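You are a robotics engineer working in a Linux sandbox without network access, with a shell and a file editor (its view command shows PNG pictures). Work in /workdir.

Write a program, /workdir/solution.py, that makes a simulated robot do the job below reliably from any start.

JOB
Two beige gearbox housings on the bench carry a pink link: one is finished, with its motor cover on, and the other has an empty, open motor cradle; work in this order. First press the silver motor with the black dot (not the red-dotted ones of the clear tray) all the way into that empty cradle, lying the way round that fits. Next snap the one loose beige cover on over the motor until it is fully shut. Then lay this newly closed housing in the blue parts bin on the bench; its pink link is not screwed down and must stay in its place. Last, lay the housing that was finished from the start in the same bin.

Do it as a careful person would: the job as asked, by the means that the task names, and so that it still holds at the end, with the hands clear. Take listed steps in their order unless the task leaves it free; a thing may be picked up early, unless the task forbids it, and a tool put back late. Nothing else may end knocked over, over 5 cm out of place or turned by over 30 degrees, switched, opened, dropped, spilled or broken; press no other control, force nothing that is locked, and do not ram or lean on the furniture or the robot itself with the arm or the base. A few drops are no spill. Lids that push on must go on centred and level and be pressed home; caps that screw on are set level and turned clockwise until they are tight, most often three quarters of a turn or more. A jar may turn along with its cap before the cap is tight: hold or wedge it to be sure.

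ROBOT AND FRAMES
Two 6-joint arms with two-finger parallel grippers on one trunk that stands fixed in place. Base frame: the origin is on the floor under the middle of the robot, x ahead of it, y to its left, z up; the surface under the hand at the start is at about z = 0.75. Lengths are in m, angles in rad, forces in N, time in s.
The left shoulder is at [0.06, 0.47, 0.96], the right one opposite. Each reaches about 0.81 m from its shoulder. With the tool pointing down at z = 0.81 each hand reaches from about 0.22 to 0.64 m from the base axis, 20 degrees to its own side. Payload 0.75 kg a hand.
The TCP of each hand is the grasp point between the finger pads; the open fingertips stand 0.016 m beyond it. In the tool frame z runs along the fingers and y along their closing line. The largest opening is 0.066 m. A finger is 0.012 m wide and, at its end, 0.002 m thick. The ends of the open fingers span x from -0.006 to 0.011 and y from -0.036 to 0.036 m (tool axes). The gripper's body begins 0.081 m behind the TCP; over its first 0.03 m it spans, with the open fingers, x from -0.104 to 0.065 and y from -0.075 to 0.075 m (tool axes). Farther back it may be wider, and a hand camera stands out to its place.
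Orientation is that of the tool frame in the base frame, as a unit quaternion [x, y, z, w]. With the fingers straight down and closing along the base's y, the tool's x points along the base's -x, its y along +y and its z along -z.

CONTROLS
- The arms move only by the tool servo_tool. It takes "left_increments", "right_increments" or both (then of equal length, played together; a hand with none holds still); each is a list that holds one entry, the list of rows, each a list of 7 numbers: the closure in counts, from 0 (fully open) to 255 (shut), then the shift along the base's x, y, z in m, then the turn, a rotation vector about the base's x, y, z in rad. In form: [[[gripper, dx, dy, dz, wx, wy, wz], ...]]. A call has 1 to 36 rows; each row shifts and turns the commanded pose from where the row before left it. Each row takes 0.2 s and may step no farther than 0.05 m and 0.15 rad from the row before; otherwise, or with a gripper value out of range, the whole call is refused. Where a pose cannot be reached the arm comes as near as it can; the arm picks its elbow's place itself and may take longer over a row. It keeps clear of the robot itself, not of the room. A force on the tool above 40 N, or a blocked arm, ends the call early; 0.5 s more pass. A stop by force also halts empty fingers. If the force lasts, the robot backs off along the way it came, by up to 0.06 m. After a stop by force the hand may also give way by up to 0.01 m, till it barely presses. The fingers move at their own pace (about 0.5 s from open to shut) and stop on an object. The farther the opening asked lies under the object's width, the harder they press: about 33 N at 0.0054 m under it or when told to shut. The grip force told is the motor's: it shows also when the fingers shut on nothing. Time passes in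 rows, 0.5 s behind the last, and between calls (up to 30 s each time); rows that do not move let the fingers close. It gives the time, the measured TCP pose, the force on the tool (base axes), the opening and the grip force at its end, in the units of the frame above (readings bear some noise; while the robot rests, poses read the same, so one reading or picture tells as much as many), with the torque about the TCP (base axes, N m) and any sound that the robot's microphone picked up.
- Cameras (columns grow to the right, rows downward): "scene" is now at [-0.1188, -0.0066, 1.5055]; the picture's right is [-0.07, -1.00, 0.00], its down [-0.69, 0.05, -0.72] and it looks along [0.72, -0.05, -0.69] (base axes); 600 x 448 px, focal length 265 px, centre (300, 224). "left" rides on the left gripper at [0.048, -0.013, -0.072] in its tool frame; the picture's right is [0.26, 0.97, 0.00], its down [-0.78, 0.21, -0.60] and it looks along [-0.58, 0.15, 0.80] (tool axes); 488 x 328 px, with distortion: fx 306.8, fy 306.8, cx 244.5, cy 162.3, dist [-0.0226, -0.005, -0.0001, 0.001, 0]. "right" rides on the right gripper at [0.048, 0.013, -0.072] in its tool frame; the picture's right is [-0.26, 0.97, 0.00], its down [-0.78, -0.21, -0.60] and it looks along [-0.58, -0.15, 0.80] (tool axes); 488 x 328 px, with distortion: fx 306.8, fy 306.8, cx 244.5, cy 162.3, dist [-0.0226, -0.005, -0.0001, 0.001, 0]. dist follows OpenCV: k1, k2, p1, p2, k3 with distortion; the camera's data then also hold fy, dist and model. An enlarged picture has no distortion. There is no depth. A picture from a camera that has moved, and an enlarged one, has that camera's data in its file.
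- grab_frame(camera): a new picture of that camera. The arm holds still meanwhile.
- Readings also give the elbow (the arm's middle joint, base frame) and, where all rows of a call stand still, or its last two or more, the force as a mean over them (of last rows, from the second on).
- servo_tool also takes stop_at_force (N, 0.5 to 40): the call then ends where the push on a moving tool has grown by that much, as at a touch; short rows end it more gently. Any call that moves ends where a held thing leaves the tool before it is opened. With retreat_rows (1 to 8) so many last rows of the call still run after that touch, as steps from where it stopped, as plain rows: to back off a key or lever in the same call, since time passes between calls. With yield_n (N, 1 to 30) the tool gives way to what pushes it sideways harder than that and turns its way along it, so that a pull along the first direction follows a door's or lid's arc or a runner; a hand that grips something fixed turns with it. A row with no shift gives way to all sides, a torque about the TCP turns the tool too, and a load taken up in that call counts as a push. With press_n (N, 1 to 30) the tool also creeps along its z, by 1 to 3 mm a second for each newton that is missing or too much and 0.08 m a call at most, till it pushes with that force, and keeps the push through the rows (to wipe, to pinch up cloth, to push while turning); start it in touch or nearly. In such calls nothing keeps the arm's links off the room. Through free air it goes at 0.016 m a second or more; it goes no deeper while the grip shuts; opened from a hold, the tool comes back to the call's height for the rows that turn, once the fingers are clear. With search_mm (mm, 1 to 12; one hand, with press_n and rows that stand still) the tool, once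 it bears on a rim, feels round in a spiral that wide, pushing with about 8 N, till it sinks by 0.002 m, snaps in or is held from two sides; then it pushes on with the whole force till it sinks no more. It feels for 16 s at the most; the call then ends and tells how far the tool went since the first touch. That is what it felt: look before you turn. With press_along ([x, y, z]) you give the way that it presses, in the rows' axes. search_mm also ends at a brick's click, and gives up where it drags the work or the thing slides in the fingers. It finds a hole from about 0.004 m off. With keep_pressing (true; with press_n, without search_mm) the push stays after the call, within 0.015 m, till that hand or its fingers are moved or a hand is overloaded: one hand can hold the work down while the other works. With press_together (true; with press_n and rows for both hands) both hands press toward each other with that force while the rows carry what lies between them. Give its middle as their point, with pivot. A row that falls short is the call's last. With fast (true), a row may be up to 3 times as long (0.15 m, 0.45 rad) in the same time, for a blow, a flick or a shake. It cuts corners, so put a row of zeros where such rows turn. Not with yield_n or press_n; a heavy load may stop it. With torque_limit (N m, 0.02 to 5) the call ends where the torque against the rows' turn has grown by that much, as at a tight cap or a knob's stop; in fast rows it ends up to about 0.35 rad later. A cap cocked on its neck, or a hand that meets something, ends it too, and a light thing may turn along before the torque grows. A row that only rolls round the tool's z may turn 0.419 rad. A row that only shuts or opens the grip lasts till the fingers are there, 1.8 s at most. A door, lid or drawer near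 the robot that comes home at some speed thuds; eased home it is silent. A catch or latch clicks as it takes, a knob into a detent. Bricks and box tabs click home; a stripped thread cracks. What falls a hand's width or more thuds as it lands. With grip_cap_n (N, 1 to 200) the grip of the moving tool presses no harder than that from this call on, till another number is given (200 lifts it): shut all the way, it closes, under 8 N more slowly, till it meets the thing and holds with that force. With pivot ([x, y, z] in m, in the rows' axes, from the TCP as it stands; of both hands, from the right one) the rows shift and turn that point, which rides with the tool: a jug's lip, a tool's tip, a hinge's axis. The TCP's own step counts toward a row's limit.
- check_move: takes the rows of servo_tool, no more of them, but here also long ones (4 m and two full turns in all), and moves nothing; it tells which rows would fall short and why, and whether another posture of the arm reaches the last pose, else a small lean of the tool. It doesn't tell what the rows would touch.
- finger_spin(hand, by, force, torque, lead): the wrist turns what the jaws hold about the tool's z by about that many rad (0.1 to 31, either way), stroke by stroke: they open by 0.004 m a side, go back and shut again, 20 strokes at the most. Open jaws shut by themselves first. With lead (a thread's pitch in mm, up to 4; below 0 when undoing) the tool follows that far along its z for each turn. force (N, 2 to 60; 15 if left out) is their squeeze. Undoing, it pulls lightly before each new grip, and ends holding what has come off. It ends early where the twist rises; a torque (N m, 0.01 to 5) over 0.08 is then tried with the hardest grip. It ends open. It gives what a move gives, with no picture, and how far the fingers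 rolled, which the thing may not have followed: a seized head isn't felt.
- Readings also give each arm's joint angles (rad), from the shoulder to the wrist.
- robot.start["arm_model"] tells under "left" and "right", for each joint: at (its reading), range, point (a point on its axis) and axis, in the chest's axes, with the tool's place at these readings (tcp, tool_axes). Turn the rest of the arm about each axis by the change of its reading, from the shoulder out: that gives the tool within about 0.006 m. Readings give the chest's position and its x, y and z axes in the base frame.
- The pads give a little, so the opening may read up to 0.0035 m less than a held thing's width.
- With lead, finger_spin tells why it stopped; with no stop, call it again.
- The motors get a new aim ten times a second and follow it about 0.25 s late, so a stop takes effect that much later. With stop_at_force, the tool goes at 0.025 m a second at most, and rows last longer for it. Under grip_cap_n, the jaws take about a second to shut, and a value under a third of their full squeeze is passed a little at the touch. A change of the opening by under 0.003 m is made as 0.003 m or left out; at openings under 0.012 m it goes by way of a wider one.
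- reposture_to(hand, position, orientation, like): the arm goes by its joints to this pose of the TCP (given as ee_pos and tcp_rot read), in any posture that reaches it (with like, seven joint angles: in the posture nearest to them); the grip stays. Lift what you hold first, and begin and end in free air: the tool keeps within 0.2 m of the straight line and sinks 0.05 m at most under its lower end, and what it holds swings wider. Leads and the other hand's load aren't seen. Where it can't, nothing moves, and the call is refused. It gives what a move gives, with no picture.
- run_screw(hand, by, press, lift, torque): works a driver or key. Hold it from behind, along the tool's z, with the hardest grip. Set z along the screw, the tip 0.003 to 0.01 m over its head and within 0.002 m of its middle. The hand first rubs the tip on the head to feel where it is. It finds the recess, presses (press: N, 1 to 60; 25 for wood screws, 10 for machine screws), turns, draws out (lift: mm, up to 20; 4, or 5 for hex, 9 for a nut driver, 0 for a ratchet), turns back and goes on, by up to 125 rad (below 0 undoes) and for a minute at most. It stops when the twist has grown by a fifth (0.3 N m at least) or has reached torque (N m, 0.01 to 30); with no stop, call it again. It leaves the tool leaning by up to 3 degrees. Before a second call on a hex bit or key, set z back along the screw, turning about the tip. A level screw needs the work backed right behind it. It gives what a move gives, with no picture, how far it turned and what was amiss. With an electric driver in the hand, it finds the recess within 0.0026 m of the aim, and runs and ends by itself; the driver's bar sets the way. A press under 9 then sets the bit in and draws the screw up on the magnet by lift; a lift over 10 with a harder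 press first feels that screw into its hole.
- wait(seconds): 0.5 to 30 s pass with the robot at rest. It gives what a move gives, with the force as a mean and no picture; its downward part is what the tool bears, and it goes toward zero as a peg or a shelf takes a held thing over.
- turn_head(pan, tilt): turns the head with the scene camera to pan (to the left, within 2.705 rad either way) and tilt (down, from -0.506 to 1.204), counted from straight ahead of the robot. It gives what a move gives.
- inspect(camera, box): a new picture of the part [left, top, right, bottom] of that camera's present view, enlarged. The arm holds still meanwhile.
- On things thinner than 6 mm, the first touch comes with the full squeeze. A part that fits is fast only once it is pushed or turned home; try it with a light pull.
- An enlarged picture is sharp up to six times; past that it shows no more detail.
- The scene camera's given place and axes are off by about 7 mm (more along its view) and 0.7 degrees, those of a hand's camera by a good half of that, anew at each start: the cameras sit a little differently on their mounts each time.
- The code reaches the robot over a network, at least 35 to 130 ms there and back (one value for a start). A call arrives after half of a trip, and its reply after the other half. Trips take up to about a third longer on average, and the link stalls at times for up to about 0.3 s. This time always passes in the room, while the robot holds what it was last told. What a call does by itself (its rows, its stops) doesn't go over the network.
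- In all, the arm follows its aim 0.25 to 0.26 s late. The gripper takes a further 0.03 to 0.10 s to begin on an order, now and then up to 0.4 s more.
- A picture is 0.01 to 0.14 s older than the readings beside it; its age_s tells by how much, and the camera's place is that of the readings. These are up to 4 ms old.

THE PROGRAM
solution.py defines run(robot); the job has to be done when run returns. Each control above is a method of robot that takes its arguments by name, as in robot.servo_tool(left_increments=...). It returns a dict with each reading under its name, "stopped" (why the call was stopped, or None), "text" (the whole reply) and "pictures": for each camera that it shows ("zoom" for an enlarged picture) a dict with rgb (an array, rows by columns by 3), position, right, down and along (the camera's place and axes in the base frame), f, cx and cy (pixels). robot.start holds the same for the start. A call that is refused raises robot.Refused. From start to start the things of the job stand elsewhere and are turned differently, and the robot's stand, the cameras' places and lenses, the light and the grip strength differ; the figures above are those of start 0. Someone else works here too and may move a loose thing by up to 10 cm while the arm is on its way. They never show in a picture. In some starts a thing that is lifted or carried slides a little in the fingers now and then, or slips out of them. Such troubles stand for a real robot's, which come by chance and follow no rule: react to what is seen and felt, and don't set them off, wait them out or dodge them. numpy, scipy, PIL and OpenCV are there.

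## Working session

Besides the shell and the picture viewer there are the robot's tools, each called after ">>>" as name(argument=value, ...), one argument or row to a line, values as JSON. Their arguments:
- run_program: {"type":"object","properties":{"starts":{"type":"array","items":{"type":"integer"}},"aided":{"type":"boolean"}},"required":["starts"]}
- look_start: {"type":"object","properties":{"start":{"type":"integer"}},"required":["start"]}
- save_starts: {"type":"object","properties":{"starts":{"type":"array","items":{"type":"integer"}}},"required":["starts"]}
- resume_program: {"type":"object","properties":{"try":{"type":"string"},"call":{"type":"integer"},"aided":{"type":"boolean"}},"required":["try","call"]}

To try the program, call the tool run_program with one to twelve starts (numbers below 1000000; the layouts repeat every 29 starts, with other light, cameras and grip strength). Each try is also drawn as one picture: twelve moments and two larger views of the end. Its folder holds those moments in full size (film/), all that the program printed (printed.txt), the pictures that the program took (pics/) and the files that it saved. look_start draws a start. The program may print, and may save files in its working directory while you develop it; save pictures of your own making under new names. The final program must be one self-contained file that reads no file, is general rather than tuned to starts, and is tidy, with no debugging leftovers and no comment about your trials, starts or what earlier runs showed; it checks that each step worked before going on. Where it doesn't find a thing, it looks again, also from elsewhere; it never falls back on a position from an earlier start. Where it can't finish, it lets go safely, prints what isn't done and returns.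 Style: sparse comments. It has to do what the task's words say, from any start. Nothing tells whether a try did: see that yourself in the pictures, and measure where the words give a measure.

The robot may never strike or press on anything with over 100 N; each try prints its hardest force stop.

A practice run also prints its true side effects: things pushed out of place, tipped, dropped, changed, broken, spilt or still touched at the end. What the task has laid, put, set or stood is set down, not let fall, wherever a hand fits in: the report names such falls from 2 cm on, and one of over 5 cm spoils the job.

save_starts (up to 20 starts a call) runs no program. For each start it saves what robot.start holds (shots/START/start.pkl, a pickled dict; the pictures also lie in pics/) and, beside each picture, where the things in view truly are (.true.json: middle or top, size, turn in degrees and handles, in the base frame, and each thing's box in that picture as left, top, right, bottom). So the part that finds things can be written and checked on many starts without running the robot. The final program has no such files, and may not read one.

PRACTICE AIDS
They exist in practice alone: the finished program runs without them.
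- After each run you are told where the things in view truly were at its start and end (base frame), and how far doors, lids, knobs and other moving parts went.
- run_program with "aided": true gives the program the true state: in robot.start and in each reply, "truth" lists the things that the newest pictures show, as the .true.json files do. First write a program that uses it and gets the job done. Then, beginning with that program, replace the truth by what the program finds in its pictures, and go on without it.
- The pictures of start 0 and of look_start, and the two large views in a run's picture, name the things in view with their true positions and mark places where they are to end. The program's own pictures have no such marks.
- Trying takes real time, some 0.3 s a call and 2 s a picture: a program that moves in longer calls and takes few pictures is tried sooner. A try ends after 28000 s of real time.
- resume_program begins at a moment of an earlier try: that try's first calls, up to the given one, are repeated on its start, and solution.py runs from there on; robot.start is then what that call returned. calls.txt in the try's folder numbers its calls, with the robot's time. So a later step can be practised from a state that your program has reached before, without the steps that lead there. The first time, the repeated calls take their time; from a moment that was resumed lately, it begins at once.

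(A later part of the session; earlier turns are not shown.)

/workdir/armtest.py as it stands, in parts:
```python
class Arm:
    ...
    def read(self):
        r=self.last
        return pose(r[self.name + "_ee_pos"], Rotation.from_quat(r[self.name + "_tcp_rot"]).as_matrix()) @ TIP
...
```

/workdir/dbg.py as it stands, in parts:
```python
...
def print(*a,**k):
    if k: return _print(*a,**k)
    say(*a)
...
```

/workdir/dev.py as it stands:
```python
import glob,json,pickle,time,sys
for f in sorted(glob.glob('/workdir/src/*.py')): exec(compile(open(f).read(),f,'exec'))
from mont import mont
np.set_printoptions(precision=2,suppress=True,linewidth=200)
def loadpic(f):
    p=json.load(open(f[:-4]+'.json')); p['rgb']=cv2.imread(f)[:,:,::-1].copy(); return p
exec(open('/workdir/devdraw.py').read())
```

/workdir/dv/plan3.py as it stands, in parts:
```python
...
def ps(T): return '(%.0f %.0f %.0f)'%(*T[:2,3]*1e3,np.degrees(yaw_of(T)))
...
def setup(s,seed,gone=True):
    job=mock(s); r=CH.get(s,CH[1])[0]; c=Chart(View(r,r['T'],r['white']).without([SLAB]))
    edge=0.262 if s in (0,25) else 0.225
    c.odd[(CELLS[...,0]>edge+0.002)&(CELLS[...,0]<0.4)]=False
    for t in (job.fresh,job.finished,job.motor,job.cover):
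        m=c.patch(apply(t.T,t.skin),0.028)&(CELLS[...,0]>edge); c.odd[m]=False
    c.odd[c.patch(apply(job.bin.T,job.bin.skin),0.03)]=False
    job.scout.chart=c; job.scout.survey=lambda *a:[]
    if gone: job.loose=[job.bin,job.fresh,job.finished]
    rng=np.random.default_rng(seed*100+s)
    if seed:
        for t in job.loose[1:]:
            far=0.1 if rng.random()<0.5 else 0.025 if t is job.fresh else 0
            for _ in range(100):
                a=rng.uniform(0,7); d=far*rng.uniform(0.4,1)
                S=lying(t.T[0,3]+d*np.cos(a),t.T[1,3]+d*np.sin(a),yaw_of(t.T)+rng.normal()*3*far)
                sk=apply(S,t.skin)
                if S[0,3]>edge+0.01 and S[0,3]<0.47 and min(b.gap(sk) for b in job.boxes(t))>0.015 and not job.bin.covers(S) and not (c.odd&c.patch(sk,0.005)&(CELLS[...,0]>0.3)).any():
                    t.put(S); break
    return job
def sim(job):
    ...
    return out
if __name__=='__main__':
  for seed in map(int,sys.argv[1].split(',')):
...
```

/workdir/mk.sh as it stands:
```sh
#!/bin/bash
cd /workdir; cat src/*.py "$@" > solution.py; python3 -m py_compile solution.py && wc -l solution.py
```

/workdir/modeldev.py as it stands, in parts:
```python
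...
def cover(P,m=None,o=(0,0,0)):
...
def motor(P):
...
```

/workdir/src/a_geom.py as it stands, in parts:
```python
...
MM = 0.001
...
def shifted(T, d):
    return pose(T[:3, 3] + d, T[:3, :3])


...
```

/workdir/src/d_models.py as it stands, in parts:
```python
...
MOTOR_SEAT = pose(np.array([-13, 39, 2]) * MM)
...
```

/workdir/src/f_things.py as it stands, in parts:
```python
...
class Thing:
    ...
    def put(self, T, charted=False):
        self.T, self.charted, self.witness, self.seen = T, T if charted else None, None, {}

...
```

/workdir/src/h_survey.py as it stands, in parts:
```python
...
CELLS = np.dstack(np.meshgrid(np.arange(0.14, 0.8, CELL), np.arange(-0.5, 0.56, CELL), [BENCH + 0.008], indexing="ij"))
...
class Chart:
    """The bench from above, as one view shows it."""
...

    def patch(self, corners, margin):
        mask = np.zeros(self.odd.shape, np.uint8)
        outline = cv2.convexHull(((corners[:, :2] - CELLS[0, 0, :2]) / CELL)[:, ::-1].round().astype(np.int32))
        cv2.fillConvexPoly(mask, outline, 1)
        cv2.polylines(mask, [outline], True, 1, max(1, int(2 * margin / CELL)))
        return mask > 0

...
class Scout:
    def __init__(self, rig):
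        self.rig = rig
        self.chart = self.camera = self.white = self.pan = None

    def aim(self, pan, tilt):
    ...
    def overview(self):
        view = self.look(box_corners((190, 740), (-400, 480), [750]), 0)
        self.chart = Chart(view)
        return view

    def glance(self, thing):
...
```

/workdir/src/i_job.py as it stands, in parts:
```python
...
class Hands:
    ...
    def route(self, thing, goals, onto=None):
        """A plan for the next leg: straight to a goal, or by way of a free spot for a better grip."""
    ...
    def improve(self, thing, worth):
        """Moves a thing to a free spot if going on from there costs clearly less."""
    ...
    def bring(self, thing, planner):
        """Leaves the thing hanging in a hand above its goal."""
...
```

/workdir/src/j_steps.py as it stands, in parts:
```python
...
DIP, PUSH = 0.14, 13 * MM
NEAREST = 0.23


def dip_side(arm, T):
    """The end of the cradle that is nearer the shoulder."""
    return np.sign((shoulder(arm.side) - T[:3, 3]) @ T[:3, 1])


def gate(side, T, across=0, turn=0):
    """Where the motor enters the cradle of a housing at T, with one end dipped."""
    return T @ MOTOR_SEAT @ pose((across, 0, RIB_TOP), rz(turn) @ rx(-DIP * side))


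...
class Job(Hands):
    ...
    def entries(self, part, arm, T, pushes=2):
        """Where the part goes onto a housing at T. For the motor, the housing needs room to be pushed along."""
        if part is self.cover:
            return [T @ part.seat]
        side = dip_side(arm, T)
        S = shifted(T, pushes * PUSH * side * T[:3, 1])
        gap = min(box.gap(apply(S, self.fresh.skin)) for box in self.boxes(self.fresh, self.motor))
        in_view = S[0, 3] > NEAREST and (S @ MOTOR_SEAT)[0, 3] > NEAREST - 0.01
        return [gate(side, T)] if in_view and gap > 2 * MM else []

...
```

```bash
cd /workdir && python3 - <<'E'
p='src/h_survey.py'; s=open(p).read()
s=s.replace('''    def patch(self, corners, margin):''','''    def near_edge(self):
        """The x from which the bench lies in view."""
        clear = (self.seen & ~self.odd)[:, np.abs(CELLS[0, :, 1]) < 0.35].mean(1)
        return np.clip(CELLS[np.argmax(clear > 0.4), 0, 0], 0.2, 0.28)

    def patch(self, corners, margin):''')
s=s.replace("        self.chart = self.camera = self.white = self.pan = None\n","        self.chart = self.edge = self.camera = self.white = self.pan = None\n")
s=s.replace("        self.chart = Chart(view)\n        return view","        self.chart = Chart(view)\n        self.edge = self.chart.near_edge()\n        return view")
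open(p,'w').write(s)
p='src/j_steps.py'; s=open(p).read()
s=s.replace("NEAREST = 0.23\n","")
s=s.replace('''        in_view = S[0, 3] > NEAREST and (S @ MOTOR_SEAT)[0, 3] > NEAREST - 0.01
        return [gate(side, T)] if in_view and gap > 2 * MM else []''','''        on_bench = min(S[0, 3] - 0.01, (S @ MOTOR_SEAT)[0, 3]) > self.scout.edge + 0.012
        return [gate(side, T)] if on_bench and gap > 2 * MM else []''')
open(p,'w').write(s)
p='dv/plan3.py'; s=open(p).read()
s=s.replace("    edge=0.262","    job.scout.edge=c.near_edge()\n    edge=0.262")
open(p,'w').write(s)
E
cat > dv/plan4.py <<'E'
exec(open('/workdir/dv/plan3.py').read().split("if __name__=='__main__'")[0])
for seed in map(int,sys.argv[1].split(',')):
   for s in (map(int,sys.argv[2:]) if sys.argv[2:] else range(29)):
    job=setup(s,seed,False); out=sim(job); t0=time.time(); head='%d/%d H%s F%s m%s c%s:'%(s,seed,ps(job.fresh.T),ps(job.finished.T),ps(job.motor.T),ps(job.cover.T))
    for part in (job.motor,job.cover):
        try:
            job.improve(job.fresh,job.awkwardness)
            a,g=job.bring(part,lambda: job.route(part, lambda arm: job.entries(part, arm, job.fresh.T), job.fresh)); job.loose.remove(part)
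            if part is job.motor: job.fresh.put(shifted(job.fresh.T,0.012*dip_side(a,job.fresh.T)*job.fresh.T[:3,1]))
        except Trouble as e: out.append('FAILED '+str(e)); break
    print(head,' | '.join(out),'%.0fs'%(time.time()-t0),flush=True)
E
export OMP_NUM_THREADS=1 OPENBLAS_NUM_THREADS=1; timeout 570 python3 dv/plan4.py 0,1,2,3 > /tmp/p2.txt 2>&1; cut -c1-230 /tmp/p2.txt
```

```text
0/0 H(332 -140 120) F(342 118 122) m(434 -24 -151) c(470 100 90): mot:r 8.2 t0 | cov:l 5.4 t7(330 -0 60) | cov:r 2.4 t0 4s
1/0 H(363 -139 1) F(315 223 -80) m(249 -78 157) c(370 100 90): hou:r 0.3 t0(370 -150 30) | mot:r 4.2 t7 | cov:l 2.0 t0(290 -0 60) | cov:r 0.3 t0 4s
2/0 H(267 -123 163) F(259 230 -110) m(374 51 -110) c(420 150 90): hou:r 0.6 t0(290 -100 180) | mot:l 2.8 t7(330 -0 -90) | mot:r 1.3 t7 | cov:l 6.1 t0(290 50 90) | cov:r 4.3 t0 10s
3/0 H(345 -164 -11) F(289 72 27) m(428 -84 -148) c(420 50 90): mot:r 8.6 t7(370 -50 -150) | mot:r 1.3 t7 | cov:l 4.7 t14(330 -50 60) | cov:r 0.4 t0 8s
4/0 H(363 -96 116) F(390 289 76) m(357 87 142) c(420 100 90): mot:l 3.3 t0(290 -0 120) | mot:r 1.9 t7 | cov:l 3.3 t7(330 -0 90) | cov:r 1.1 t7 10s
5/0 H(264 -170 -132) F(277 248 -62) m(321 16 16) c(420 100 90): mot:r 2.2 t7 | cov:l 4.0 t7(330 -0 90) | cov:r 1.8 t7 3s
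6/0 H(279 -253 -19) F(342 235 96) m(231 -66 -134) c(370 50 90): mot:r 3.3 t7 | cov:r 7.2 t14 0s
7/0 H(285 -104 54) F(288 277 -167) m(309 7 110) c(370 100 90): hou:r 0.3 t0(290 -100 0) | mot:r 1.2 t7 | cov:l 3.6 t14 1s
8/0 H(330 -225 130) F(280 199 -27) m(290 -114 8) c(420 50 90): hou:r 1.4 t0(330 -250 150) | mot:r 2.1 t7 | cov:l 5.2 t7(330 -0 60) | cov:r 2.8 t0 5s
9/0 H(258 -30 -160) F(411 350 136) m(449 1 86) c(420 150 90): mot:r 12.3 t14 | cov:l 4.1 t-7 6s
10/0 H(228 -126 174) F(312 318 -145) m(284 -31 -57) c(370 100 90): hou:r 8.3 t14(290 -150 -150) | mot:r 1.4 t-7 | cov:l 3.6 t7(330 -0 60) | cov:r 1.8 t0 11s
11/0 H(386 -237 173) F(290 273 -126) m(433 -57 68) c(420 100 90): mot:r 4.4 t0 | cov:l 4.4 t7(330 -0 90) | cov:r 2.2 t0 4s
12/0 H(294 -85 44) F(242 302 -161) m(282 95 47) c(370 150 90): mot:l 2.6 t0 | hou:r 0.3 t0(290 -100 30) | cov:l 9.6 t14 4s
13/0 H(280 -208 128) F(312 139 150) m(373 -120 -75) c(420 50 90): hou:r 1.3 t0(290 -200 180) | mot:r 1.4 t7 | cov:l 4.8 t7(330 -0 60) | cov:r 2.4 t0 4s
14/0 H(285 -81 18) F(344 241 -97) m(406 -51 -70) c(420 100 90): mot:r 3.1 t0 | cov:l 4.5 t0(330 50 120) | cov:r 3.2 t14 4s
15/0 H(286 -165 77) F(325 197 -106) m(447 -157 -34) c(420 50 90): hou:r 0.4 t0(290 -150 30) | mot:r 1.5 t7 | cov:l 7.7 t14 1s
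16/0 H(343 -152 27) F(280 188 -155) m(268 8 -152) c(370 100 90): mot:r 1.6 t7 | cov:l 2.0 t0(290 -0 60) | cov:r 0.4 t0 4s
17/0 H(325 -198 -121) F(363 300 151) m(361 115 -140) c(420 100 90): mot:l 3.0 t0(290 50 180) | mot:r 1.9 t7 | cov:l 4.0 t7(330 -0 90) | cov:r 1.7 t7 9s
18/0 H(302 -186 -65) F(319 256 3) m(341 13 52) c(420 50 90): mot:r 3.5 t7 | cov:l 3.8 t7(330 -0 60) | cov:r 1.4 t0 4s
19/0 H(288 -121 100) F(260 263 160) m(383 -65 -10) c(370 50 90): hou:r 0.8 t0(330 -150 90) | mot:r 15.3 t14(330 -50 60) | mot:r 0.8 t7 | cov:l 2.7 t0(290 -0 60) | cov:r 1.2 t-7 8s
20/0 H(279 -27 30) F(332 171 175) m(408 42 116) c(420 100 90): mot:l 7.2 t7 | cov:l 8.4 t0 0s
21/0 H(278 -138 171) F(311 105 179) m(280 -28 80) c(370 50 90): mot:r 1.2 t7 | cov:l 2.7 t0(290 -0 180) | cov:r 0.9 t0 3s
22/0 H(238 -151 -169) F(336 190 -100) m(320 82 -92) c(370 50 90): hou:r 8.2 t14(290 -150 -150) | mot:l 2.5 t0(290 -0 -90) | mot:r 1.3 t-7 | cov:r 7.8 t14 12s
23/0 H(266 -156 75) F(233 201 11) m(308 -14 116) c(370 100 90): hou:r 0.5 t0(290 -150 30) | mot:r 1.4 t7 | cov:l 7.6 t14 1s
24/0 H(337 -91 173) F(298 363 -26) m(330 86 -75) c(370 150 90): mot:r 8.6 t14 | cov:l 5.8 t0(290 50 90) | cov:r 4.3 t0 5s
25/0 H(335 -125 58) F(395 66 -11) m(456 -67 -118) c(470 0 90): mot:r 3.4 t7 | cov:r 11.5 t20(370 -250 30) | cov:r 0.2 t0 4s
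26/0 H(358 -114 99) F(320 219 -135) m(442 4 -68) c(420 150 90): mot:r 6.0 t14 | cov:l 2.8 t0(290 -0 90) | cov:r 0.4 t0 4s
27/0 H(379 -183 -140) F(400 317 95) m(367 -21 -44) c(420 150 90): mot:r 1.5 t-7 | cov:l 5.7 t7(330 50 120) | cov:r 3.8 t14 4s
28/0 H(295 -110 -67) F(316 54 -2) m(379 14 -3) c(420 50 90): mot:r 11.5 t-7 | cov:r 17.0 t32(370 -200 0) | cov:r 0.4 t0 9s
0/1 H(324 -152 122) F(342 118 122) m(464 -70 -142) c(470 100 90): mot:r 4.5 t7 | hou:r 1.5 t0(330 -150 120) | cov:l 5.5 t7(330 -0 60) | cov:r 2.6 t0 4s
1/1 H(345 -126 4) F(362 250 -95) m(249 -78 157) c(370 100 90): mot:r 4.5 t7 | cov:l 7.5 t20 0s
2/1 H(272 -190 162) F(259 230 -110) m(374 51 -110) c(460 216 109): mot:l 3.5 t7(330 -0 -90) | mot:r 2.0 t7 | cov:l 12.6 t0(330 -0 90) | cov:r 4.3 t0 14s
3/1 H(389 -177 -23) F(289 72 27) m(419 -42 -140) c(420 50 90): mot:r 9.1 t-7 | cov:l 4.7 t14(330 -50 60) | cov:r 0.4 t0 9s
4/1 H(365 -109 116) F(373 201 94) m(310 118 158) c(420 100 90): mot:l 3.2 t0(290 -0 90) | mot:r 1.4 t7 | cov:l 2.9 t0(290 -0 90) | cov:r 0.8 t0 11s
5/1 H(273 -163 -132) F(289 340 -48) m(304 73 14) c(420 100 90): mot:r 5.2 t7 | cov:l 4.0 t7(330 -0 90) | cov:r 1.8 t7 3s
6/1 H(291 -250 -7) F(342 235 96) m(249 -127 -131) c(412 75 102): mot:r 1.4 t7 | cov:l 3.3 t7(330 -0 60) | cov:r 1.4 t0 4s
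7/1 H(268 -108 62) F(344 310 -140) m(366 16 108) c(418 130 65): hou:r 0.4 t0(290 -100 30) | mot:r 2.8 t7 | cov:l 6.5 t14(370 -0 90) | cov:r 2.1 t7 4s
8/1 H(327 -237 125) F(339 234 -31) m(250 -79 -13) c(393 -17 106): hou:r 1.4 t0(330 -250 150) | mot:r 7.4 t-7 | cov:r 4.8 t0 1s
9/1 H(277 -38 -165) F(411 350 136) m(449 1 86) c(420 150 90): mot:r 12.6 t14 | cov:l 5.7 t-7 6s
10/1 H(235 -149 180) F(397 349 -133) m(315 -123 -51) c(316 150 119): hou:r 8.3 t7(290 -200 -120) | mot:r 1.0 t7 | cov:l 4.9 t0(330 50 120) | cov:r 3.7 t14 10s
11/1 H(412 -172 162) F(290 273 -126) m(371 -42 79) c(431 159 73): mot:r 1.9 t7 | cov:l 6.8 t0(290 50 60) | cov:r 3.9 t0 5s
12/1 H(354 -49 27) F(326 252 -175) m(282 95 47) c(370 150 90): mot:l 2.0 t7 | cov:l 10.3 t0 3s
13/1 H(356 -253 144) F(312 139 150) m(373 -120 -75) c(420 50 90): mot:r 1.5 t7 | cov:l 6.1 t7(330 -0 60) | cov:r 3.7 t0 4s
14/1 H(294 -67 22) F(344 241 -97) m(406 -51 -70) c(420 100 90): mot:r 3.1 t0 | cov:l 9.5 t-7 4s
15/1 H(278 -181 81) F(377 254 -110) m(418 -243 -32) c(371 56 82): hou:r 1.1 t0(290 -200 30) | mot:r 1.3 t7 | cov:l 1.9 t0(290 -0 60) | cov:r 0.5 t0 5s
16/1 H(274 -183 36) F(280 188 -155) m(268 8 -152) c(349 57 86): hou:r 1.0 t0(290 -200 30) | mot:r 1.9 t-7 | cov:r 7.2 t14 1s
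17/1 H(333 -181 -114) F(363 300 151) m(454 104 -128) c(354 37 106): mot:l 3.8 t-7(290 -0 -150) | mot:r 0.9 t7 | cov:r 4.0 t14 5s
18/1 H(315 -182 -74) F(319 256 3) m(341 13 52) c(423 -16 74): mot:r 3.5 t7 | cov:r 4.6 t7 0s
19/1 H(296 -141 99) F(260 263 160) m(413 -141 -1) c(370 50 90): hou:r 0.5 t0(290 -150 30) | mot:r 1.2 t7 | cov:r 7.1 t14 1s
20/1 H(292 -21 27) F(332 171 175) m(408 42 116) c(420 100 90): mot:l 5.1 t7 | cov:l 8.4 t0 0s
21/1 H(267 -119 166) F(311 105 179) m(280 -28 80) c(455 68 103): mot:r 3.4 t7 | hou:r 0.4 t0(290 -150 180) | cov:l 12.8 t-7(290 -0 180) | cov:r 0.7 t0 3s
22/1 H(243 -137 -165) F(336 190 -100) m(320 82 -92) c(370 50 90): mot:l 2.6 t0(290 -0 -90) | mot:r 1.4 t-7 | cov:l 2.9 t0(290 -0 60) | cov:r 1.4 t0 10s
23/1 H(279 -151 76) F(269 132 37) m(376 -7 134) c(398 164 109): hou:r 0.4 t0(290 -150 30) | mot:r 5.5 t-14 | cov:l 7.7 t14 1s
24/1 H(354 -109 168) F(298 363 -26) m(330 86 -75) c(324 189 94): mot:r 8.7 t14 | cov:l 6.0 t0(290 50 90) | cov:r 4.4 t0 7s
25/1 H(320 -129 56) F(365 102 -45) m(456 -67 -118) c(470 0 90): hou:r 0.4 t0(330 -150 30) | mot:r 5.0 t0 | cov:r 8.6 t20 0s
26/1 H(400 -101 139) F(387 278 -117) m(393 -7 -75) c(420 150 90): hou:r 1.2 t0(370 -100 120) | mot:r 2.8 t7 | cov:l 5.3 t0(330 50 120) | cov:r 3.7 t7 5s
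27/1 H(385 -125 -148) F(344 237 73) m(367 -21 -44) c(378 72 104): mot:r 2.1 t-7 | cov:l 3.4 t7(330 -0 60) | cov:r 1.8 t0 4s
28/1 H(279 -113 -65) F(257 27 21) m(324 45 -24) c(402 147 107): mot:r 6.9 t0 | cov:l 6.3 t0(370 50 120) | cov:r 4.9 t14 4s
0/2 H(331 -150 121) F(342 118 122) m(434 -24 -151) c(440 186 82): mot:r 8.6 t0 | cov:l 5.2 t0(290 -0 90) | cov:r 2.3 t0 7s
1/2 H(349 -149 -2) F(315 223 -80) m(292 -47 130) c(370 100 90): mot:r 1.6 t-7 | cov:l 2.1 t0(290 -0 60) | cov:r 0.5 t0 4s
2/2 H(315 -145 153) F(307 177 -125) m(374 51 -110) c(420 150 90): hou:r 0.5 t0(330 -150 180) | mot:l 2.8 t7(330 -0 -90) | mot:r 1.3 t7 | cov:l 3.9 t0(290 -0 90) | cov:r 1.5 t0 10s
3/2 H(337 -157 -4) F(346 134 39) m(428 -84 -148) c(454 73 141): mot:r 8.6 t7(370 -50 -150) | mot:r 1.4 t7 | cov:l 5.4 t-7(290 -0 120) | cov:r 0.8 t0 8s
4/2 H(379 -107 121) F(397 332 82) m(364 139 172) c(420 100 90): mot:l 6.4 t0(290 50 150) | mot:r 5.1 t0 | cov:l 4.0 t7(330 -0 90) | cov:r 1.8 t7 11s
5/2 H(263 -147 -130) F(316 303 -43) m(321 16 16) c(329 99 84): mot:r 2.1 t7 | cov:l 3.7 t7(330 -0 90) | cov:r 1.8 t7 5s
6/2 H(256 -243 -17) F(342 235 96) m(231 -66 -134) c(370 50 90): mot:r 3.3 t14 | cov:r 7.2 t14 0s
7/2 H(250 -130 34) F(305 232 -175) m(309 7 110) c(430 131 116): hou:r 0.5 t0(290 -150 30) | mot:r 1.5 t7 | cov:l 4.2 t-7(290 -0 120) | cov:r 0.7 t0 4s
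8/2 H(331 -238 133) F(280 199 -27) m(274 -19 31) c(458 115 96): hou:r 1.3 t0(330 -250 150) | mot:r 2.0 t7 | cov:l 5.4 t7(330 -0 60) | cov:r 2.8 t0 5s
9/2 H(305 40 -161) F(411 350 136) m(408 -23 92) c(420 150 90): mot:r 5.1 t0 | cov:l 1.3 t0 0s
10/2 H(240 -132 174) F(312 318 -145) m(338 52 -65) c(337 142 99): hou:r 7.1 t7(290 -150 -150) | mot:r 3.9 t7 | cov:l 5.0 t0(330 50 120) | cov:r 3.9 t14 12s
11/2 H(340 -212 179) F(364 334 -108) m(433 -57 68) c(398 22 94): mot:r 4.7 t0 | cov:r 7.7 t14 0s
12/2 H(286 -70 45) F(297 385 -164) m(326 97 67) c(277 183 66): hou:r 0.3 t0(290 -50 30) | mot:l 0.9 t7 | cov:l 8.4 t0 1s
13/2 H(283 -224 130) F(300 181 132) m(373 -120 -75) c(420 50 90): hou:r 1.5 t7(290 -200 180) | mot:r 1.4 t7 | cov:l 4.8 t7(330 -0 60) | cov:r 2.4 t0 5s
14/2 H(243 -73 13) F(430 194 -100) m(406 -51 -70) c(433 14 74): hou:r 4.5 t7(290 -50 0) | mot:r 3.0 t0 | cov:l 5.2 t7 5s
15/2 H(310 -157 79) F(325 197 -106) m(418 -250 -25) c(420 50 90): hou:r 0.5 t0(330 -150 90) | mot:r 1.3 t7 | cov:l 4.3 t7(330 -0 60) | cov:r 1.9 t-7 4s
16/2 H(349 -166 31) F(280 188 -155) m(268 8 -152) c(371 23 77): mot:r 1.6 t7 | cov:r 4.6 t7 0s
17/2 H(332 -218 -120) F(443 304 166) m(361 115 -140) c(420 100 90): mot:l 3.0 t0(290 50 180) | mot:r 1.9 t7 | cov:l 3.9 t7(330 -0 90) | cov:r 1.7 t7 9s
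18/2 H(291 -205 -65) F(306 307 -24) m(290 -15 70) c(420 50 90): mot:r 3.1 t-7 | cov:l 3.8 t7(330 -0 60) | cov:r 1.4 t0 4s
19/2 H(277 -101 113) F(296 240 173) m(445 -114 -10) c(370 50 90): hou:r 0.7 t0(290 -100 180) | mot:r 1.5 t7 | cov:l 2.4 t0(290 -0 180) | cov:r 0.7 t0 5s
20/2 H(286 -4 29) F(307 257 -169) m(367 36 122) c(420 100 90): mot:l 1.5 t7 | cov:l 8.4 t0 0s
21/2 H(320 -126 147) F(311 105 179) m(242 -106 78) c(421 92 99): hou:r 0.7 t0(330 -150 180) | mot:r 1.2 t7 | cov:l 3.1 t0(290 -0 180) | cov:r 0.7 t0 4s
22/2 H(256 -233 164) F(336 190 -100) m(307 -1 -109) c(370 50 90): hou:r 1.6 t7(290 -200 180) | mot:r 1.6 t7 | cov:l 3.3 t0(290 -0 60) | cov:r 1.8 t0 5s
23/2 H(247 -150 73) F(233 201 11) m(283 57 125) c(370 100 90): hou:r 0.7 t0(290 -150 30) | mot:r 2.8 t-7 | cov:l 7.6 t14 1s
24/2 H(333 -73 167) F(298 363 -26) m(288 66 -60) c(386 202 106): mot:r 4.3 t-7 | cov:l 14.4 t-25 4s
25/2 H(311 -122 54) F(395 66 -11) m(467 -117 -103) c(470 0 90): mot:r 3.4 t0 | cov:r 10.0 t20(370 -50 90) | cov:r 0.5 t0 3s
26/2 H(363 -138 95) F(320 219 -135) m(442 4 -68) c(420 150 90): mot:r 6.0 t14 | cov:l 2.8 t0(290 -0 90) | cov:r 0.4 t0 4s
27/2 H(331 -197 -114) F(400 317 95) m(328 27 -62) c(440 210 82): mot:r 4.2 t0 | cov:l 8.7 t7(330 50 90) | cov:r 5.1 t14 5s
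28/2 H(277 -111 -68) F(316 54 -2) m(379 14 -3) c(422 134 104): mot:r 8.1 t0 | cov:l 50.4 t-40(290 -200 120) | cov:r 3.2 t0 10s
0/3 H(320 -151 120) F(342 118 122) m(434 -24 -151) c(470 100 90): mot:r 8.7 t0 | cov:l 7.0 t7(330 -0 60) | cov:r 4.1 t-7 4s
1/3 H(356 -224 -10) F(315 223 -80) m(249 -78 157) c(414 157 98): mot:r 4.9 t0 | cov:l 2.9 t0(290 -0 60) | cov:r 0.5 t0 4s
2/3 H(273 -147 162) F(247 311 -100) m(346 125 -121) c(420 150 90): mot:l 4.7 t0(330 50 -60) | mot:r 3.6 t7 | hou:r 0.3 t0(290 -150 180) | cov:l 7.9 t0(330 50 90) | cov:r 6.5 t7 10s
3/3 H(259 -145 -7) F(289 72 27) m(428 -84 -148) c(388 102 108): mot:r 9.8 t7(370 -100 -150) | mot:r 2.6 t7 | cov:l 6.1 t20 5s
4/3 H(379 -96 116) F(360 318 73) m(357 87 142) c(411 180 101): mot:l 4.4 t0(330 -0 120) | mot:r 2.6 t0 | cov:l 5.2 t0(330 50 120) | cov:r 3.4 t7 12s
5/3 H(266 -186 -131) F(240 159 -61) m(245 40 18) c(408 139 92): mot:r 4.4 t14 | cov:l 5.2 t0(330 50 120) | cov:r 3.8 t14 4s
6/3 H(254 -211 -57) F(342 235 96) m(242 -16 -152) c(334 10 80): hou:r 1.2 t7(290 -200 -60) | mot:r 3.3 t14 | cov:r 2.0 t7 0s
7/3 H(285 -124 53) F(338 333 -146) m(379 64 96) c(445 111 78): hou:r 0.4 t0(290 -150 30) | mot:l 3.1 t7(330 -0 90) | mot:r 1.6 t7 | cov:l 11.4 t7(330 -0 90) | cov:r 1.1 t7 9s
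8/3 H(313 -240 130) F(361 245 -18) m(290 -114 8) c(420 50 90): hou:r 1.5 t0(330 -250 150) | mot:r 2.1 t7 | cov:l 5.2 t7(330 -0 60) | cov:r 2.8 t0 4s
9/3 H(348 12 171) F(389 282 122) m(449 1 86) c(420 150 90): mot:r 8.9 t14(370 -100 90) | mot:r 1.1 t7 | cov:l 3.7 t-7 5s
10/3 H(244 -133 173) F(366 348 -132) m(257 59 -15) c(319 95 103): hou:r 4.8 t14(290 -150 -150) | mot:r 2.6 t-7 | cov:l 2.7 t0(290 -0 90) | cov:r 1.4 t0 11s
11/3 H(331 -294 -172) F(365 208 -139) m(433 -57 68) c(422 57 95): mot:r 5.0 t0 | cov:l 4.9 t7(330 -0 60) | cov:r 2.5 t0 4s
12/3 H(279 -75 44) F(242 302 -161) m(253 154 48) c(370 150 90): hou:r 0.4 t0(290 -50 30) | mot:l 1.0 t7 | cov:l 8.4 t0 1s
13/3 H(258 -211 129) F(312 139 150) m(373 -120 -75) c(382 -28 107): hou:r 1.6 t7(290 -200 180) | mot:r 1.4 t7 | cov:r 3.1 t0 1s
14/3 H(291 -101 22) F(328 294 -94) m(406 -51 -70) c(420 100 90): mot:r 3.1 t0 | cov:l 4.5 t0(330 50 120) | cov:r 3.2 t14 4s
15/3 H(301 -167 81) F(325 197 -106) m(447 -157 -34) c(420 103 78): hou:r 0.6 t0(330 -150 90) | mot:r 3.0 t7 | cov:l 3.7 t0(290 -0 90) | cov:r 1.6 t-7 4s
16/3 H(366 -143 27) F(330 232 -147) m(268 8 -152) c(370 100 90): mot:r 1.6 t7 | cov:l 2.0 t0(290 -0 60) | cov:r 0.3 t0 4s
17/3 H(328 -174 -118) F(334 336 129) m(337 61 -115) c(420 100 90): mot:l 2.0 t0(290 -0 -120) | mot:r 1.0 t7 | cov:l 4.0 t7(330 -0 90) | cov:r 1.7 t7 10s
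18/3 H(316 -206 -60) F(252 184 -30) m(392 -43 49) c(420 50 90): mot:r 2.0 t7 | cov:l 3.7 t7(330 -0 60) | cov:r 1.4 t0 3s
19/3 H(237 -86 92) F(260 263 160) m(383 -65 -10) c(370 50 90): hou:r 0.8 t0(290 -100 30) | mot:r 16.6 t14(370 -200 60) | mot:r 1.2 t7 | cov:r 7.0 t14 4s
20/3 H(282 -39 29) F(348 245 172) m(318 37 138) c(444 190 93): mot:l 1.8 t7 | cov:l 8.2 t0 0s
21/3 H(295 -137 165) F(311 105 179) m(280 -28 80) c(458 92 89): mot:r 1.1 t7 | cov:l 5.7 t0(290 -0 180) | cov:r 1.9 t0 3s
22/3 H(295 -136 -178) F(395 149 -93) m(320 82 -92) c(370 4 82): mot:l 2.6 t0(290 -0 -90) | mot:r 1.4 t-7 | cov:r 4.1 t0 7s
23/3 H(355 -198 90) F(252 127 1) m(339 20 84) c(411 118 97): mot:r 4.8 t7 | cov:l 10.5 t0(290 -0 60) | cov:r 0.5 t0 4s
24/3 H(302 -156 162) F(298 363 -26) m(330 86 -75) c(370 150 90): mot:r 8.7 t14 | cov:l 6.5 t0(290 50 60) | cov:r 5.1 t0 5s
25/3 H(344 -79 106) F(334 103 -11) m(456 -67 -118) c(431 69 79): mot:r 3.1 t7 | cov:r 21.1 t25(370 -200 -30) | cov:r 0.6 t0 10s
26/3 H(280 -162 87) F(321 152 -123) m(442 4 -68) c(380 216 75): hou:r 0.5 t0(290 -150 30) | mot:r 9.9 t14 | cov:l 11.0 t14 11s
27/3 H(379 -164 -141) F(400 317 95) m(367 -21 -44) c(420 150 90): mot:r 1.5 t-7 | cov:l 5.8 t7(330 50 120) | cov:r 3.8 t14 4s
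```

```bash
cd /workdir && sleep 500; wc -l /tmp/p1.txt; grep -E '!|FAILED|Error' /tmp/p1.txt | cut -c1-250; awk '{print $NF}' /tmp/p1.txt | tr -d s | sort -n | tail -3
```

```text
78 /tmp/p1.txt
35
35
37
```

```bash
cd /workdir && ./mk.sh dbg.py && cat sm.py
```

```text
1993 solution.py
import sys,re,glob,os
from dev import *
ims=[]
for s in sys.argv[1:]:
    run=sorted(glob.glob('/workdir/runs/*_start'+s))[-1]; out=[]; prev=None; tk=[]
    if not os.path.exists(run+'/log.txt'): print('==',s,open(run+'/printed.txt').read()); continue
    for l in open(run+'/log.txt'):
        l=re.sub(r' +',' ',l.strip()).replace('[ ','[').replace('the housing with the loose link','FRESH'); w=l.split(' ')
        if len(w)<2 or not re.match(r'[\d.]+$',w[0]):
            if re.match(r'\w*(Error|Exception)',l) or 'solution.py' in l: out.append('   '+l[:150])
            continue
        k=w[1]; t=w[0].split('.')[0]
        if 'TROUBLE' in l:
            if prev is None or prev!=w[0]: out.append(f'\n  {t} {l[len(w[0])+1:][:110]}')
            prev=w[0]
        elif k=='take': out.append(f'{t}:T-{w[2][:3]}')
        elif k=='lay': out.append(f'L{w[2][0]}')
        elif k=='gauge' and 'MOTOR' in l:
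            m=re.findall(r'-?\d+\.\d*',l[len(w[0]):])
            if float(m[2])<11 and abs(float(m[1]))<1.8: out.append('g(%s %s %s y%s)'%(m[0],m[1],m[2],m[5]))
        elif k=='tips': out.append('tips(%s %s %s)'%(w[2],w[3],w[5]))
        elif k=='let_go' and float(w[2])<0.0235: out.append('rel(%s %s)'%(w[2],w[4]))
        elif k=='draw_out': out.append('out' if w[2]=='True' else 'STUCK')
        elif k=='examine':
            m=re.findall(r'-?\d+\.\d*',l[len(w[0]):]); c=re.findall(r'HOUSING_\w+ ([\d.]+/\d+)',l)
            out.append('ex-%s(%s %s %s p%s %s)'%(w[2][0],m[0],m[1],m[2],m[3],c[0] if c else ''))
        elif k=='!!' and 'heard' in l: out.append('<'+re.findall(r'heard: ([^\']*)',l)[0]+'>')
        elif k=='slide_bin': out.append('slide')
        elif k=='Not': out.append('\n  '+l[:100])
    print('==',s,t,'s:',' '.join(out))
    L=pickle.load(open(run+'/log.pkl','rb'))
    ns=re.findall(r' lay \w+ \([\d. -]+ 754.0 .*\n.* sight \w+ housing.* v(\d+)',open(run+'/log.txt').read())
    for v in [L['views'][int(n)] for n in ns[:1]+[-1]]:
        im=np.ascontiguousarray(cv2.resize(v['rgb'],(340,228))[:,:,::-1]); cv2.putText(im,'%s v%d'%(s,v['n']),(4,18),0,0.6,(0,255,255),2); ims.append(im)
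if ims: mont(ims,'/workdir/v/a.png',4,1)
```

>>> run_program(
  starts=[83,112,94,116],
)

```text
start 83: the program ran to its end; ended at 444 s after 288 calls; force stops 0; side effects: none; picture: runs/044_start83/film.png
truly, at the start (base frame, m): black-dotted motor middle [0.456, -0.066, 0.757], turned -118.0 degrees; motor cradle of the housing with a loose link top [0.299, -0.116, 0.752], turned 58.0 degrees; housing with a loose link middle [0.338, -0.122, 0.761], turned 58.0 degrees; pin bin top [0.62, -0.11, 0.754], turned 90.0 degrees; closed motor housing middle [0.398, 0.066, 0.761], turned -11.0 degrees; motor cover middle [0.403, 0.107, 0.767], turned -11.0 degrees; washer-head screw middle [0.404, 0.08, 0.766], turned -11.0 degrees; toy motor middle [0.389, 0.104, 0.759], turned -11.0 degrees; crank link middle [0.414, 0.079, 0.767], turned -11.0 degrees; motor cover middle [0.47, 0.0, 0.756], turned 90.0 degrees; reject dish middle [0.59, -0.265, 0.762], turned 90.0 degrees; pin bin middle [0.62, -0.11, 0.787], turned 90.0 degrees; marker pen middle [0.66, -0.27, 0.759], turned 102.0 degrees; bare housing middle [0.611, 0.146, 0.761], turned 81.0 degrees; parts scale middle [0.645, -0.47, 0.759], turned 90.0 degrees
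truly, at the end (base frame, m): black-dotted motor middle [0.597, -0.146, 0.763], turned 179.0 degrees; motor cradle of the housing with a loose link top [0.597, -0.146, 0.756], turned 180.0 degrees; housing with a loose link middle [0.581, -0.11, 0.765], turned 180.0 degrees; pin bin top [0.619, -0.109, 0.754], turned 90.0 degrees; closed motor housing middle [0.662, -0.108, 0.765], turned -1.0 degrees; bare housing middle [0.614, 0.465, 0.761], turned 87.0 degrees; bare housing middle [0.609, 0.398, 0.761], turned 94.0 degrees; parts scale middle [0.645, -0.47, 0.759], turned 90.0 degrees; reject dish middle [0.59, -0.265, 0.762], turned 90.0 degrees; screwdriver power supply middle [0.63, 0.69, 0.78], turned 90.0 degrees; marker pen middle [0.66, -0.27, 0.759], turned 102.0 degrees; motor cover middle [0.584, -0.152, 0.771], turned 180.0 degrees
truly, parts that move: supply switch slides from 0 (shut) to 9 (open) mm: 9 at the start, 9 to 9 on the way, 9 at the end

start 112: the program ran to its end; ended at 473 s after 289 calls; force stops 0; side effects: none; picture: runs/044_start112/film.png
truly, at the start (base frame, m): black-dotted motor middle [0.456, -0.067, 0.757], turned -118.0 degrees; motor cradle of the housing with a loose link top [0.299, -0.116, 0.752], turned 58.0 degrees; housing with a loose link middle [0.337, -0.122, 0.761], turned 58.0 degrees; pin bin top [0.62, -0.11, 0.754], turned 90.0 degrees; closed motor housing middle [0.398, 0.065, 0.761], turned -11.0 degrees; motor cover middle [0.403, 0.107, 0.767], turned -11.0 degrees; washer-head screw middle [0.404, 0.08, 0.766], turned -11.0 degrees; toy motor middle [0.39, 0.104, 0.759], turned -11.0 degrees; crank link middle [0.414, 0.079, 0.767], turned -11.0 degrees; crank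 link middle [0.331, -0.102, 0.767], turned 58.0 degrees; motor cover middle [0.47, 0.0, 0.756], turned 90.0 degrees; bare housing middle [0.611, 0.146, 0.761], turned 81.0 degrees
truly, at the end (base frame, m): black-dotted motor middle [0.598, -0.149, 0.763], turned 180.0 degrees; motor cradle of the housing with a loose link top [0.597, -0.149, 0.756], turned 180.0 degrees; housing with a loose link middle [0.582, -0.113, 0.765], turned 180.0 degrees; pin bin top [0.618, -0.11, 0.754], turned 90.0 degrees; closed motor housing middle [0.661, -0.109, 0.765], turned -1.0 degrees; bare housing middle [0.614, 0.465, 0.761], turned 87.0 degrees; bare housing middle [0.609, 0.397, 0.761], turned 94.0 degrees; parts scale middle [0.645, -0.47, 0.759], turned 90.0 degrees; reject dish middle [0.59, -0.265, 0.762], turned 90.0 degrees; supply switch middle [0.651, 0.672, 0.814], slid to 0.009 (shut 0.0, open 0.009); screwdriver power supply middle [0.63, 0.69, 0.78], turned 90.0 degrees; marker pen middle [0.66, -0.27, 0.759], turned 102.0 degrees; motor cover middle [0.584, -0.154, 0.771], turned -180.0 degrees; screw tray middle [0.665, 0.275, 0.758], turned 93.0 degrees
truly, parts that move: supply switch slides from 0 (shut) to 9 (open) mm: 9 at the start, 9 to 9 on the way, 9 at the end

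start 94: the program ran to its end; ended at 656 s after 413 calls; force stops 0; side effects: none; picture: runs/044_start94/film.png
truly, at the start (base frame, m): black-dotted motor middle [0.309, 0.007, 0.757], turned 110.0 degrees; motor cradle of the housing with a loose link top [0.248, -0.094, 0.752], turned 54.0 degrees; housing with a loose link middle [0.287, -0.102, 0.761], turned 54.0 degrees; pin bin top [0.52, -0.01, 0.754], turned 90.0 degrees; closed motor housing middle [0.285, 0.276, 0.761], turned -167.0 degrees; crank link middle [0.281, -0.082, 0.767], turned 54.0 degrees; reject dish middle [0.49, -0.165, 0.762], turned 90.0 degrees; motor cover middle [0.296, 0.237, 0.767], turned -167.0 degrees; pin bin middle [0.52, -0.01, 0.787], turned 90.0 degrees; motor cover middle [0.37, 0.1, 0.756], turned 90.0 degrees; marker pen middle [0.56, -0.17, 0.759], turned 102.0 degrees; bare housing middle [0.511, 0.246, 0.761], turned 81.0 degrees; toy motor middle [0.675, -0.119, 0.772], turned 92.0 degrees; screw tray middle [0.565, 0.375, 0.758], turned 93.0 degrees; toy motor middle [0.675, -0.144, 0.772], turned 91.0 degrees; toy motor middle [0.676, -0.169, 0.772], turned 92.0 degrees
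truly, at the end (base frame, m): black-dotted motor middle [0.499, -0.046, 0.763], turned 179.0 degrees; motor cradle of the housing with a loose link top [0.499, -0.046, 0.756], turned 180.0 degrees; housing with a loose link middle [0.484, -0.01, 0.765], turned 180.0 degrees; pin bin top [0.52, -0.007, 0.754], turned 90.0 degrees; closed motor housing middle [0.559, -0.01, 0.765], turned 0.0 degrees; bare housing middle [0.509, 0.497, 0.761], turned 94.0 degrees; bare housing middle [0.514, 0.565, 0.761], turned 87.0 degrees; parts scale middle [0.545, -0.37, 0.759], turned 90.0 degrees; screw tray middle [0.565, 0.375, 0.758], turned 93.0 degrees; ink pad middle [0.525, -0.625, 0.758], turned 90.0 degrees; rubber stamp middle [0.6, -0.52, 0.789], turned -180.0 degrees; bare housing middle [0.511, 0.246, 0.761], turned 81.0 degrees; reject dish middle [0.49, -0.165, 0.762], turned 90.0 degrees; parts scale tare button middle [0.631, -0.315, 0.769], slid to -0.0 (shut 0.0, open 0.002); screwdriver power supply middle [0.53, 0.79, 0.78], turned 90.0 degrees; marker pen middle [0.56, -0.17, 0.759], turned 102.0 degrees
truly, parts that move: parts scale tare button slides from 0 (shut) to 2 (open) mm: -0 at the start, -0 to -0 on the way, -0 at the end; supply switch slides from 0 (shut) to 9 (open) mm: 9 at the start, 9 to 9 on the way, 9 at the end

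start 116: the program ran to its end; ended at 477 s after 305 calls; force stops 0; side effects: none; picture: runs/044_start116/film.png
truly, at the start (base frame, m): black-dotted motor middle [0.434, -0.024, 0.757], turned -151.0 degrees; motor cradle of the housing with a loose link top [0.306, -0.169, 0.752], turned 120.0 degrees; housing with a loose link middle [0.33, -0.137, 0.761], turned 120.0 degrees; pin bin top [0.619, 0.084, 0.754], turned -8.0 degrees; closed motor housing middle [0.34, 0.121, 0.761], turned 122.0 degrees; washer-head screw middle [0.325, 0.115, 0.766], turned 122.0 degrees; motor cover middle [0.306, 0.096, 0.767], turned 122.0 degrees; crank link middle [0.319, 0.123, 0.767], turned 122.0 degrees; toy motor middle [0.318, 0.088, 0.759], turned 122.0 degrees; motor cover middle [0.47, 0.1, 0.756], turned 90.0 degrees; pin bin middle [0.619, 0.084, 0.787], turned -8.0 degrees; bare housing middle [0.611, 0.246, 0.761], turned 81.0 degrees; reject dish middle [0.59, -0.165, 0.762], turned 90.0 degrees
truly, at the end (base frame, m): black-dotted motor middle [0.646, 0.053, 0.763], turned -98.0 degrees; motor cradle of the housing with a loose link top [0.646, 0.053, 0.756], turned -99.0 degrees; housing with a loose link middle [0.608, 0.043, 0.765], turned -99.0 degrees; pin bin top [0.617, 0.08, 0.754], turned -9.0 degrees; closed motor housing middle [0.619, 0.116, 0.765], turned 81.0 degrees; bare housing middle [0.609, 0.497, 0.761], turned 94.0 degrees; bare housing middle [0.614, 0.565, 0.761], turned 87.0 degrees; parts scale middle [0.645, -0.37, 0.759], turned 90.0 degrees; ink pad middle [0.625, -0.625, 0.758], turned 90.0 degrees; screw tray middle [0.665, 0.375, 0.758], turned 93.0 degrees; bare housing middle [0.611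, 0.246, 0.761], turned 81.0 degrees; rubber stamp middle [0.7, -0.52, 0.789], turned -180.0 degrees
```

```bash
cd /workdir && python3 sm.py 83 112 94 116; wc -l /tmp/p1.txt; grep -E '!|FAILED|Error' /tmp/p1.txt | cut -c1-250
```

```text
== 83 444 s: 123:T-mot g(1.5 0.6 7.7 y-1.8) out g(-1.6 0.2 6.6 y-0.) tips(14.9 26.2 765.4) rel(0.0229 765.5) ex-m(0.1 0.2 0.6 p0.4 0.95/296) <snap> ex-m(0. 0.2 -0.7 p0.3 0.94/291) 228:T-cov Lr 253:T-cov ex-c(-0. -0.7 -0.7 p0.4 0.99/84) <snap> ex-c(-0.1 0.1 -0.6 p0.6 1.00/84) 314:T-blu slide 347:T-hou Lr 403:T-fin Lr 428:T-blu slide
== 112 472 s: 108:T-mot g(-1. 0.1 6.3 y-0.5) tips(12.8 25.3 763.2) rel(0.0226 763.3) ex-m(-0.2 -0.5 1.3 p-0.8 0.98/214) <snap> ex-m(-0. 0.1 -0.4 p0. 0.96/262) 186:T-cov Lr 210:T-cov 
  213 sight TROUBLE FRESH is not where it was v34 COVER 0.81/276 HOUSING_OPEN 0.76/19 Lr 253:T-hou Lr 278:T-cov ex-c(-0.3 -0.2 -0.4 p0.5 1.00/45) <snap> ex-c(0.1 -0.1 -0.6 p0.3 1.00/53) 345:T-blu slide 372:T-hou Lr 430:T-fin Lr 457:T-blu slide
== 94 655 s: 103:T-hou Lr 151:T-mot 
  163 seat_motor TROUBLE the motor sits too deep in the fingers v27 MOTOR 0.81/190 HOUSING_OPEN 0.84/213 rel(0.0227 756.7) Lr 
  197 sight TROUBLE the motor is not where it was v34 MOTOR 0.27/180 233:T-mot g(-0.8 -0. 5.8 y0.5) tips(13.6 25.3 764.4) rel(0.0227 764.4) ex-m(-0. 0.3 0.8 p0.2 0.95/322) <snap> ex-m(-0. 0.2 -0.6 p-0. 0.95/316) 307:T-cov Ll 369:T-cov ex-c(-0.2 -0.2 -1. p0. 1.00/77) <snap> ex-c(-0.1 -0. -0.8 p-0. 1.00/74) 465:T-hou Lr 501:T-blu slide 532:T-hou Lr 588:T-fin Ll 639:T-blu slide
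== 116 476 s: 109:T-mot g(-1.2 0.2 6.3 y0.4) tips(13.2 25.9 763.7) rel(0.0229 763.9) ex-m(0. 0.1 0.3 p0.1 0.94/335) <snap> ex-m(0.1 -0.1 -1.1 p-0.2 0.95/348) 184:T-cov Ll 232:T-cov ex-c(0.2 -1.3 -0.8 p0.1 0.99/68) <snap> ex-c(0. -0. -0.6 p0.1 0.98/55) 297:T-blu slide 340:T-hou Lr 389:T-hou Ll 418:T-fin Ll 460:T-blu slide
116 /tmp/p1.txt
```

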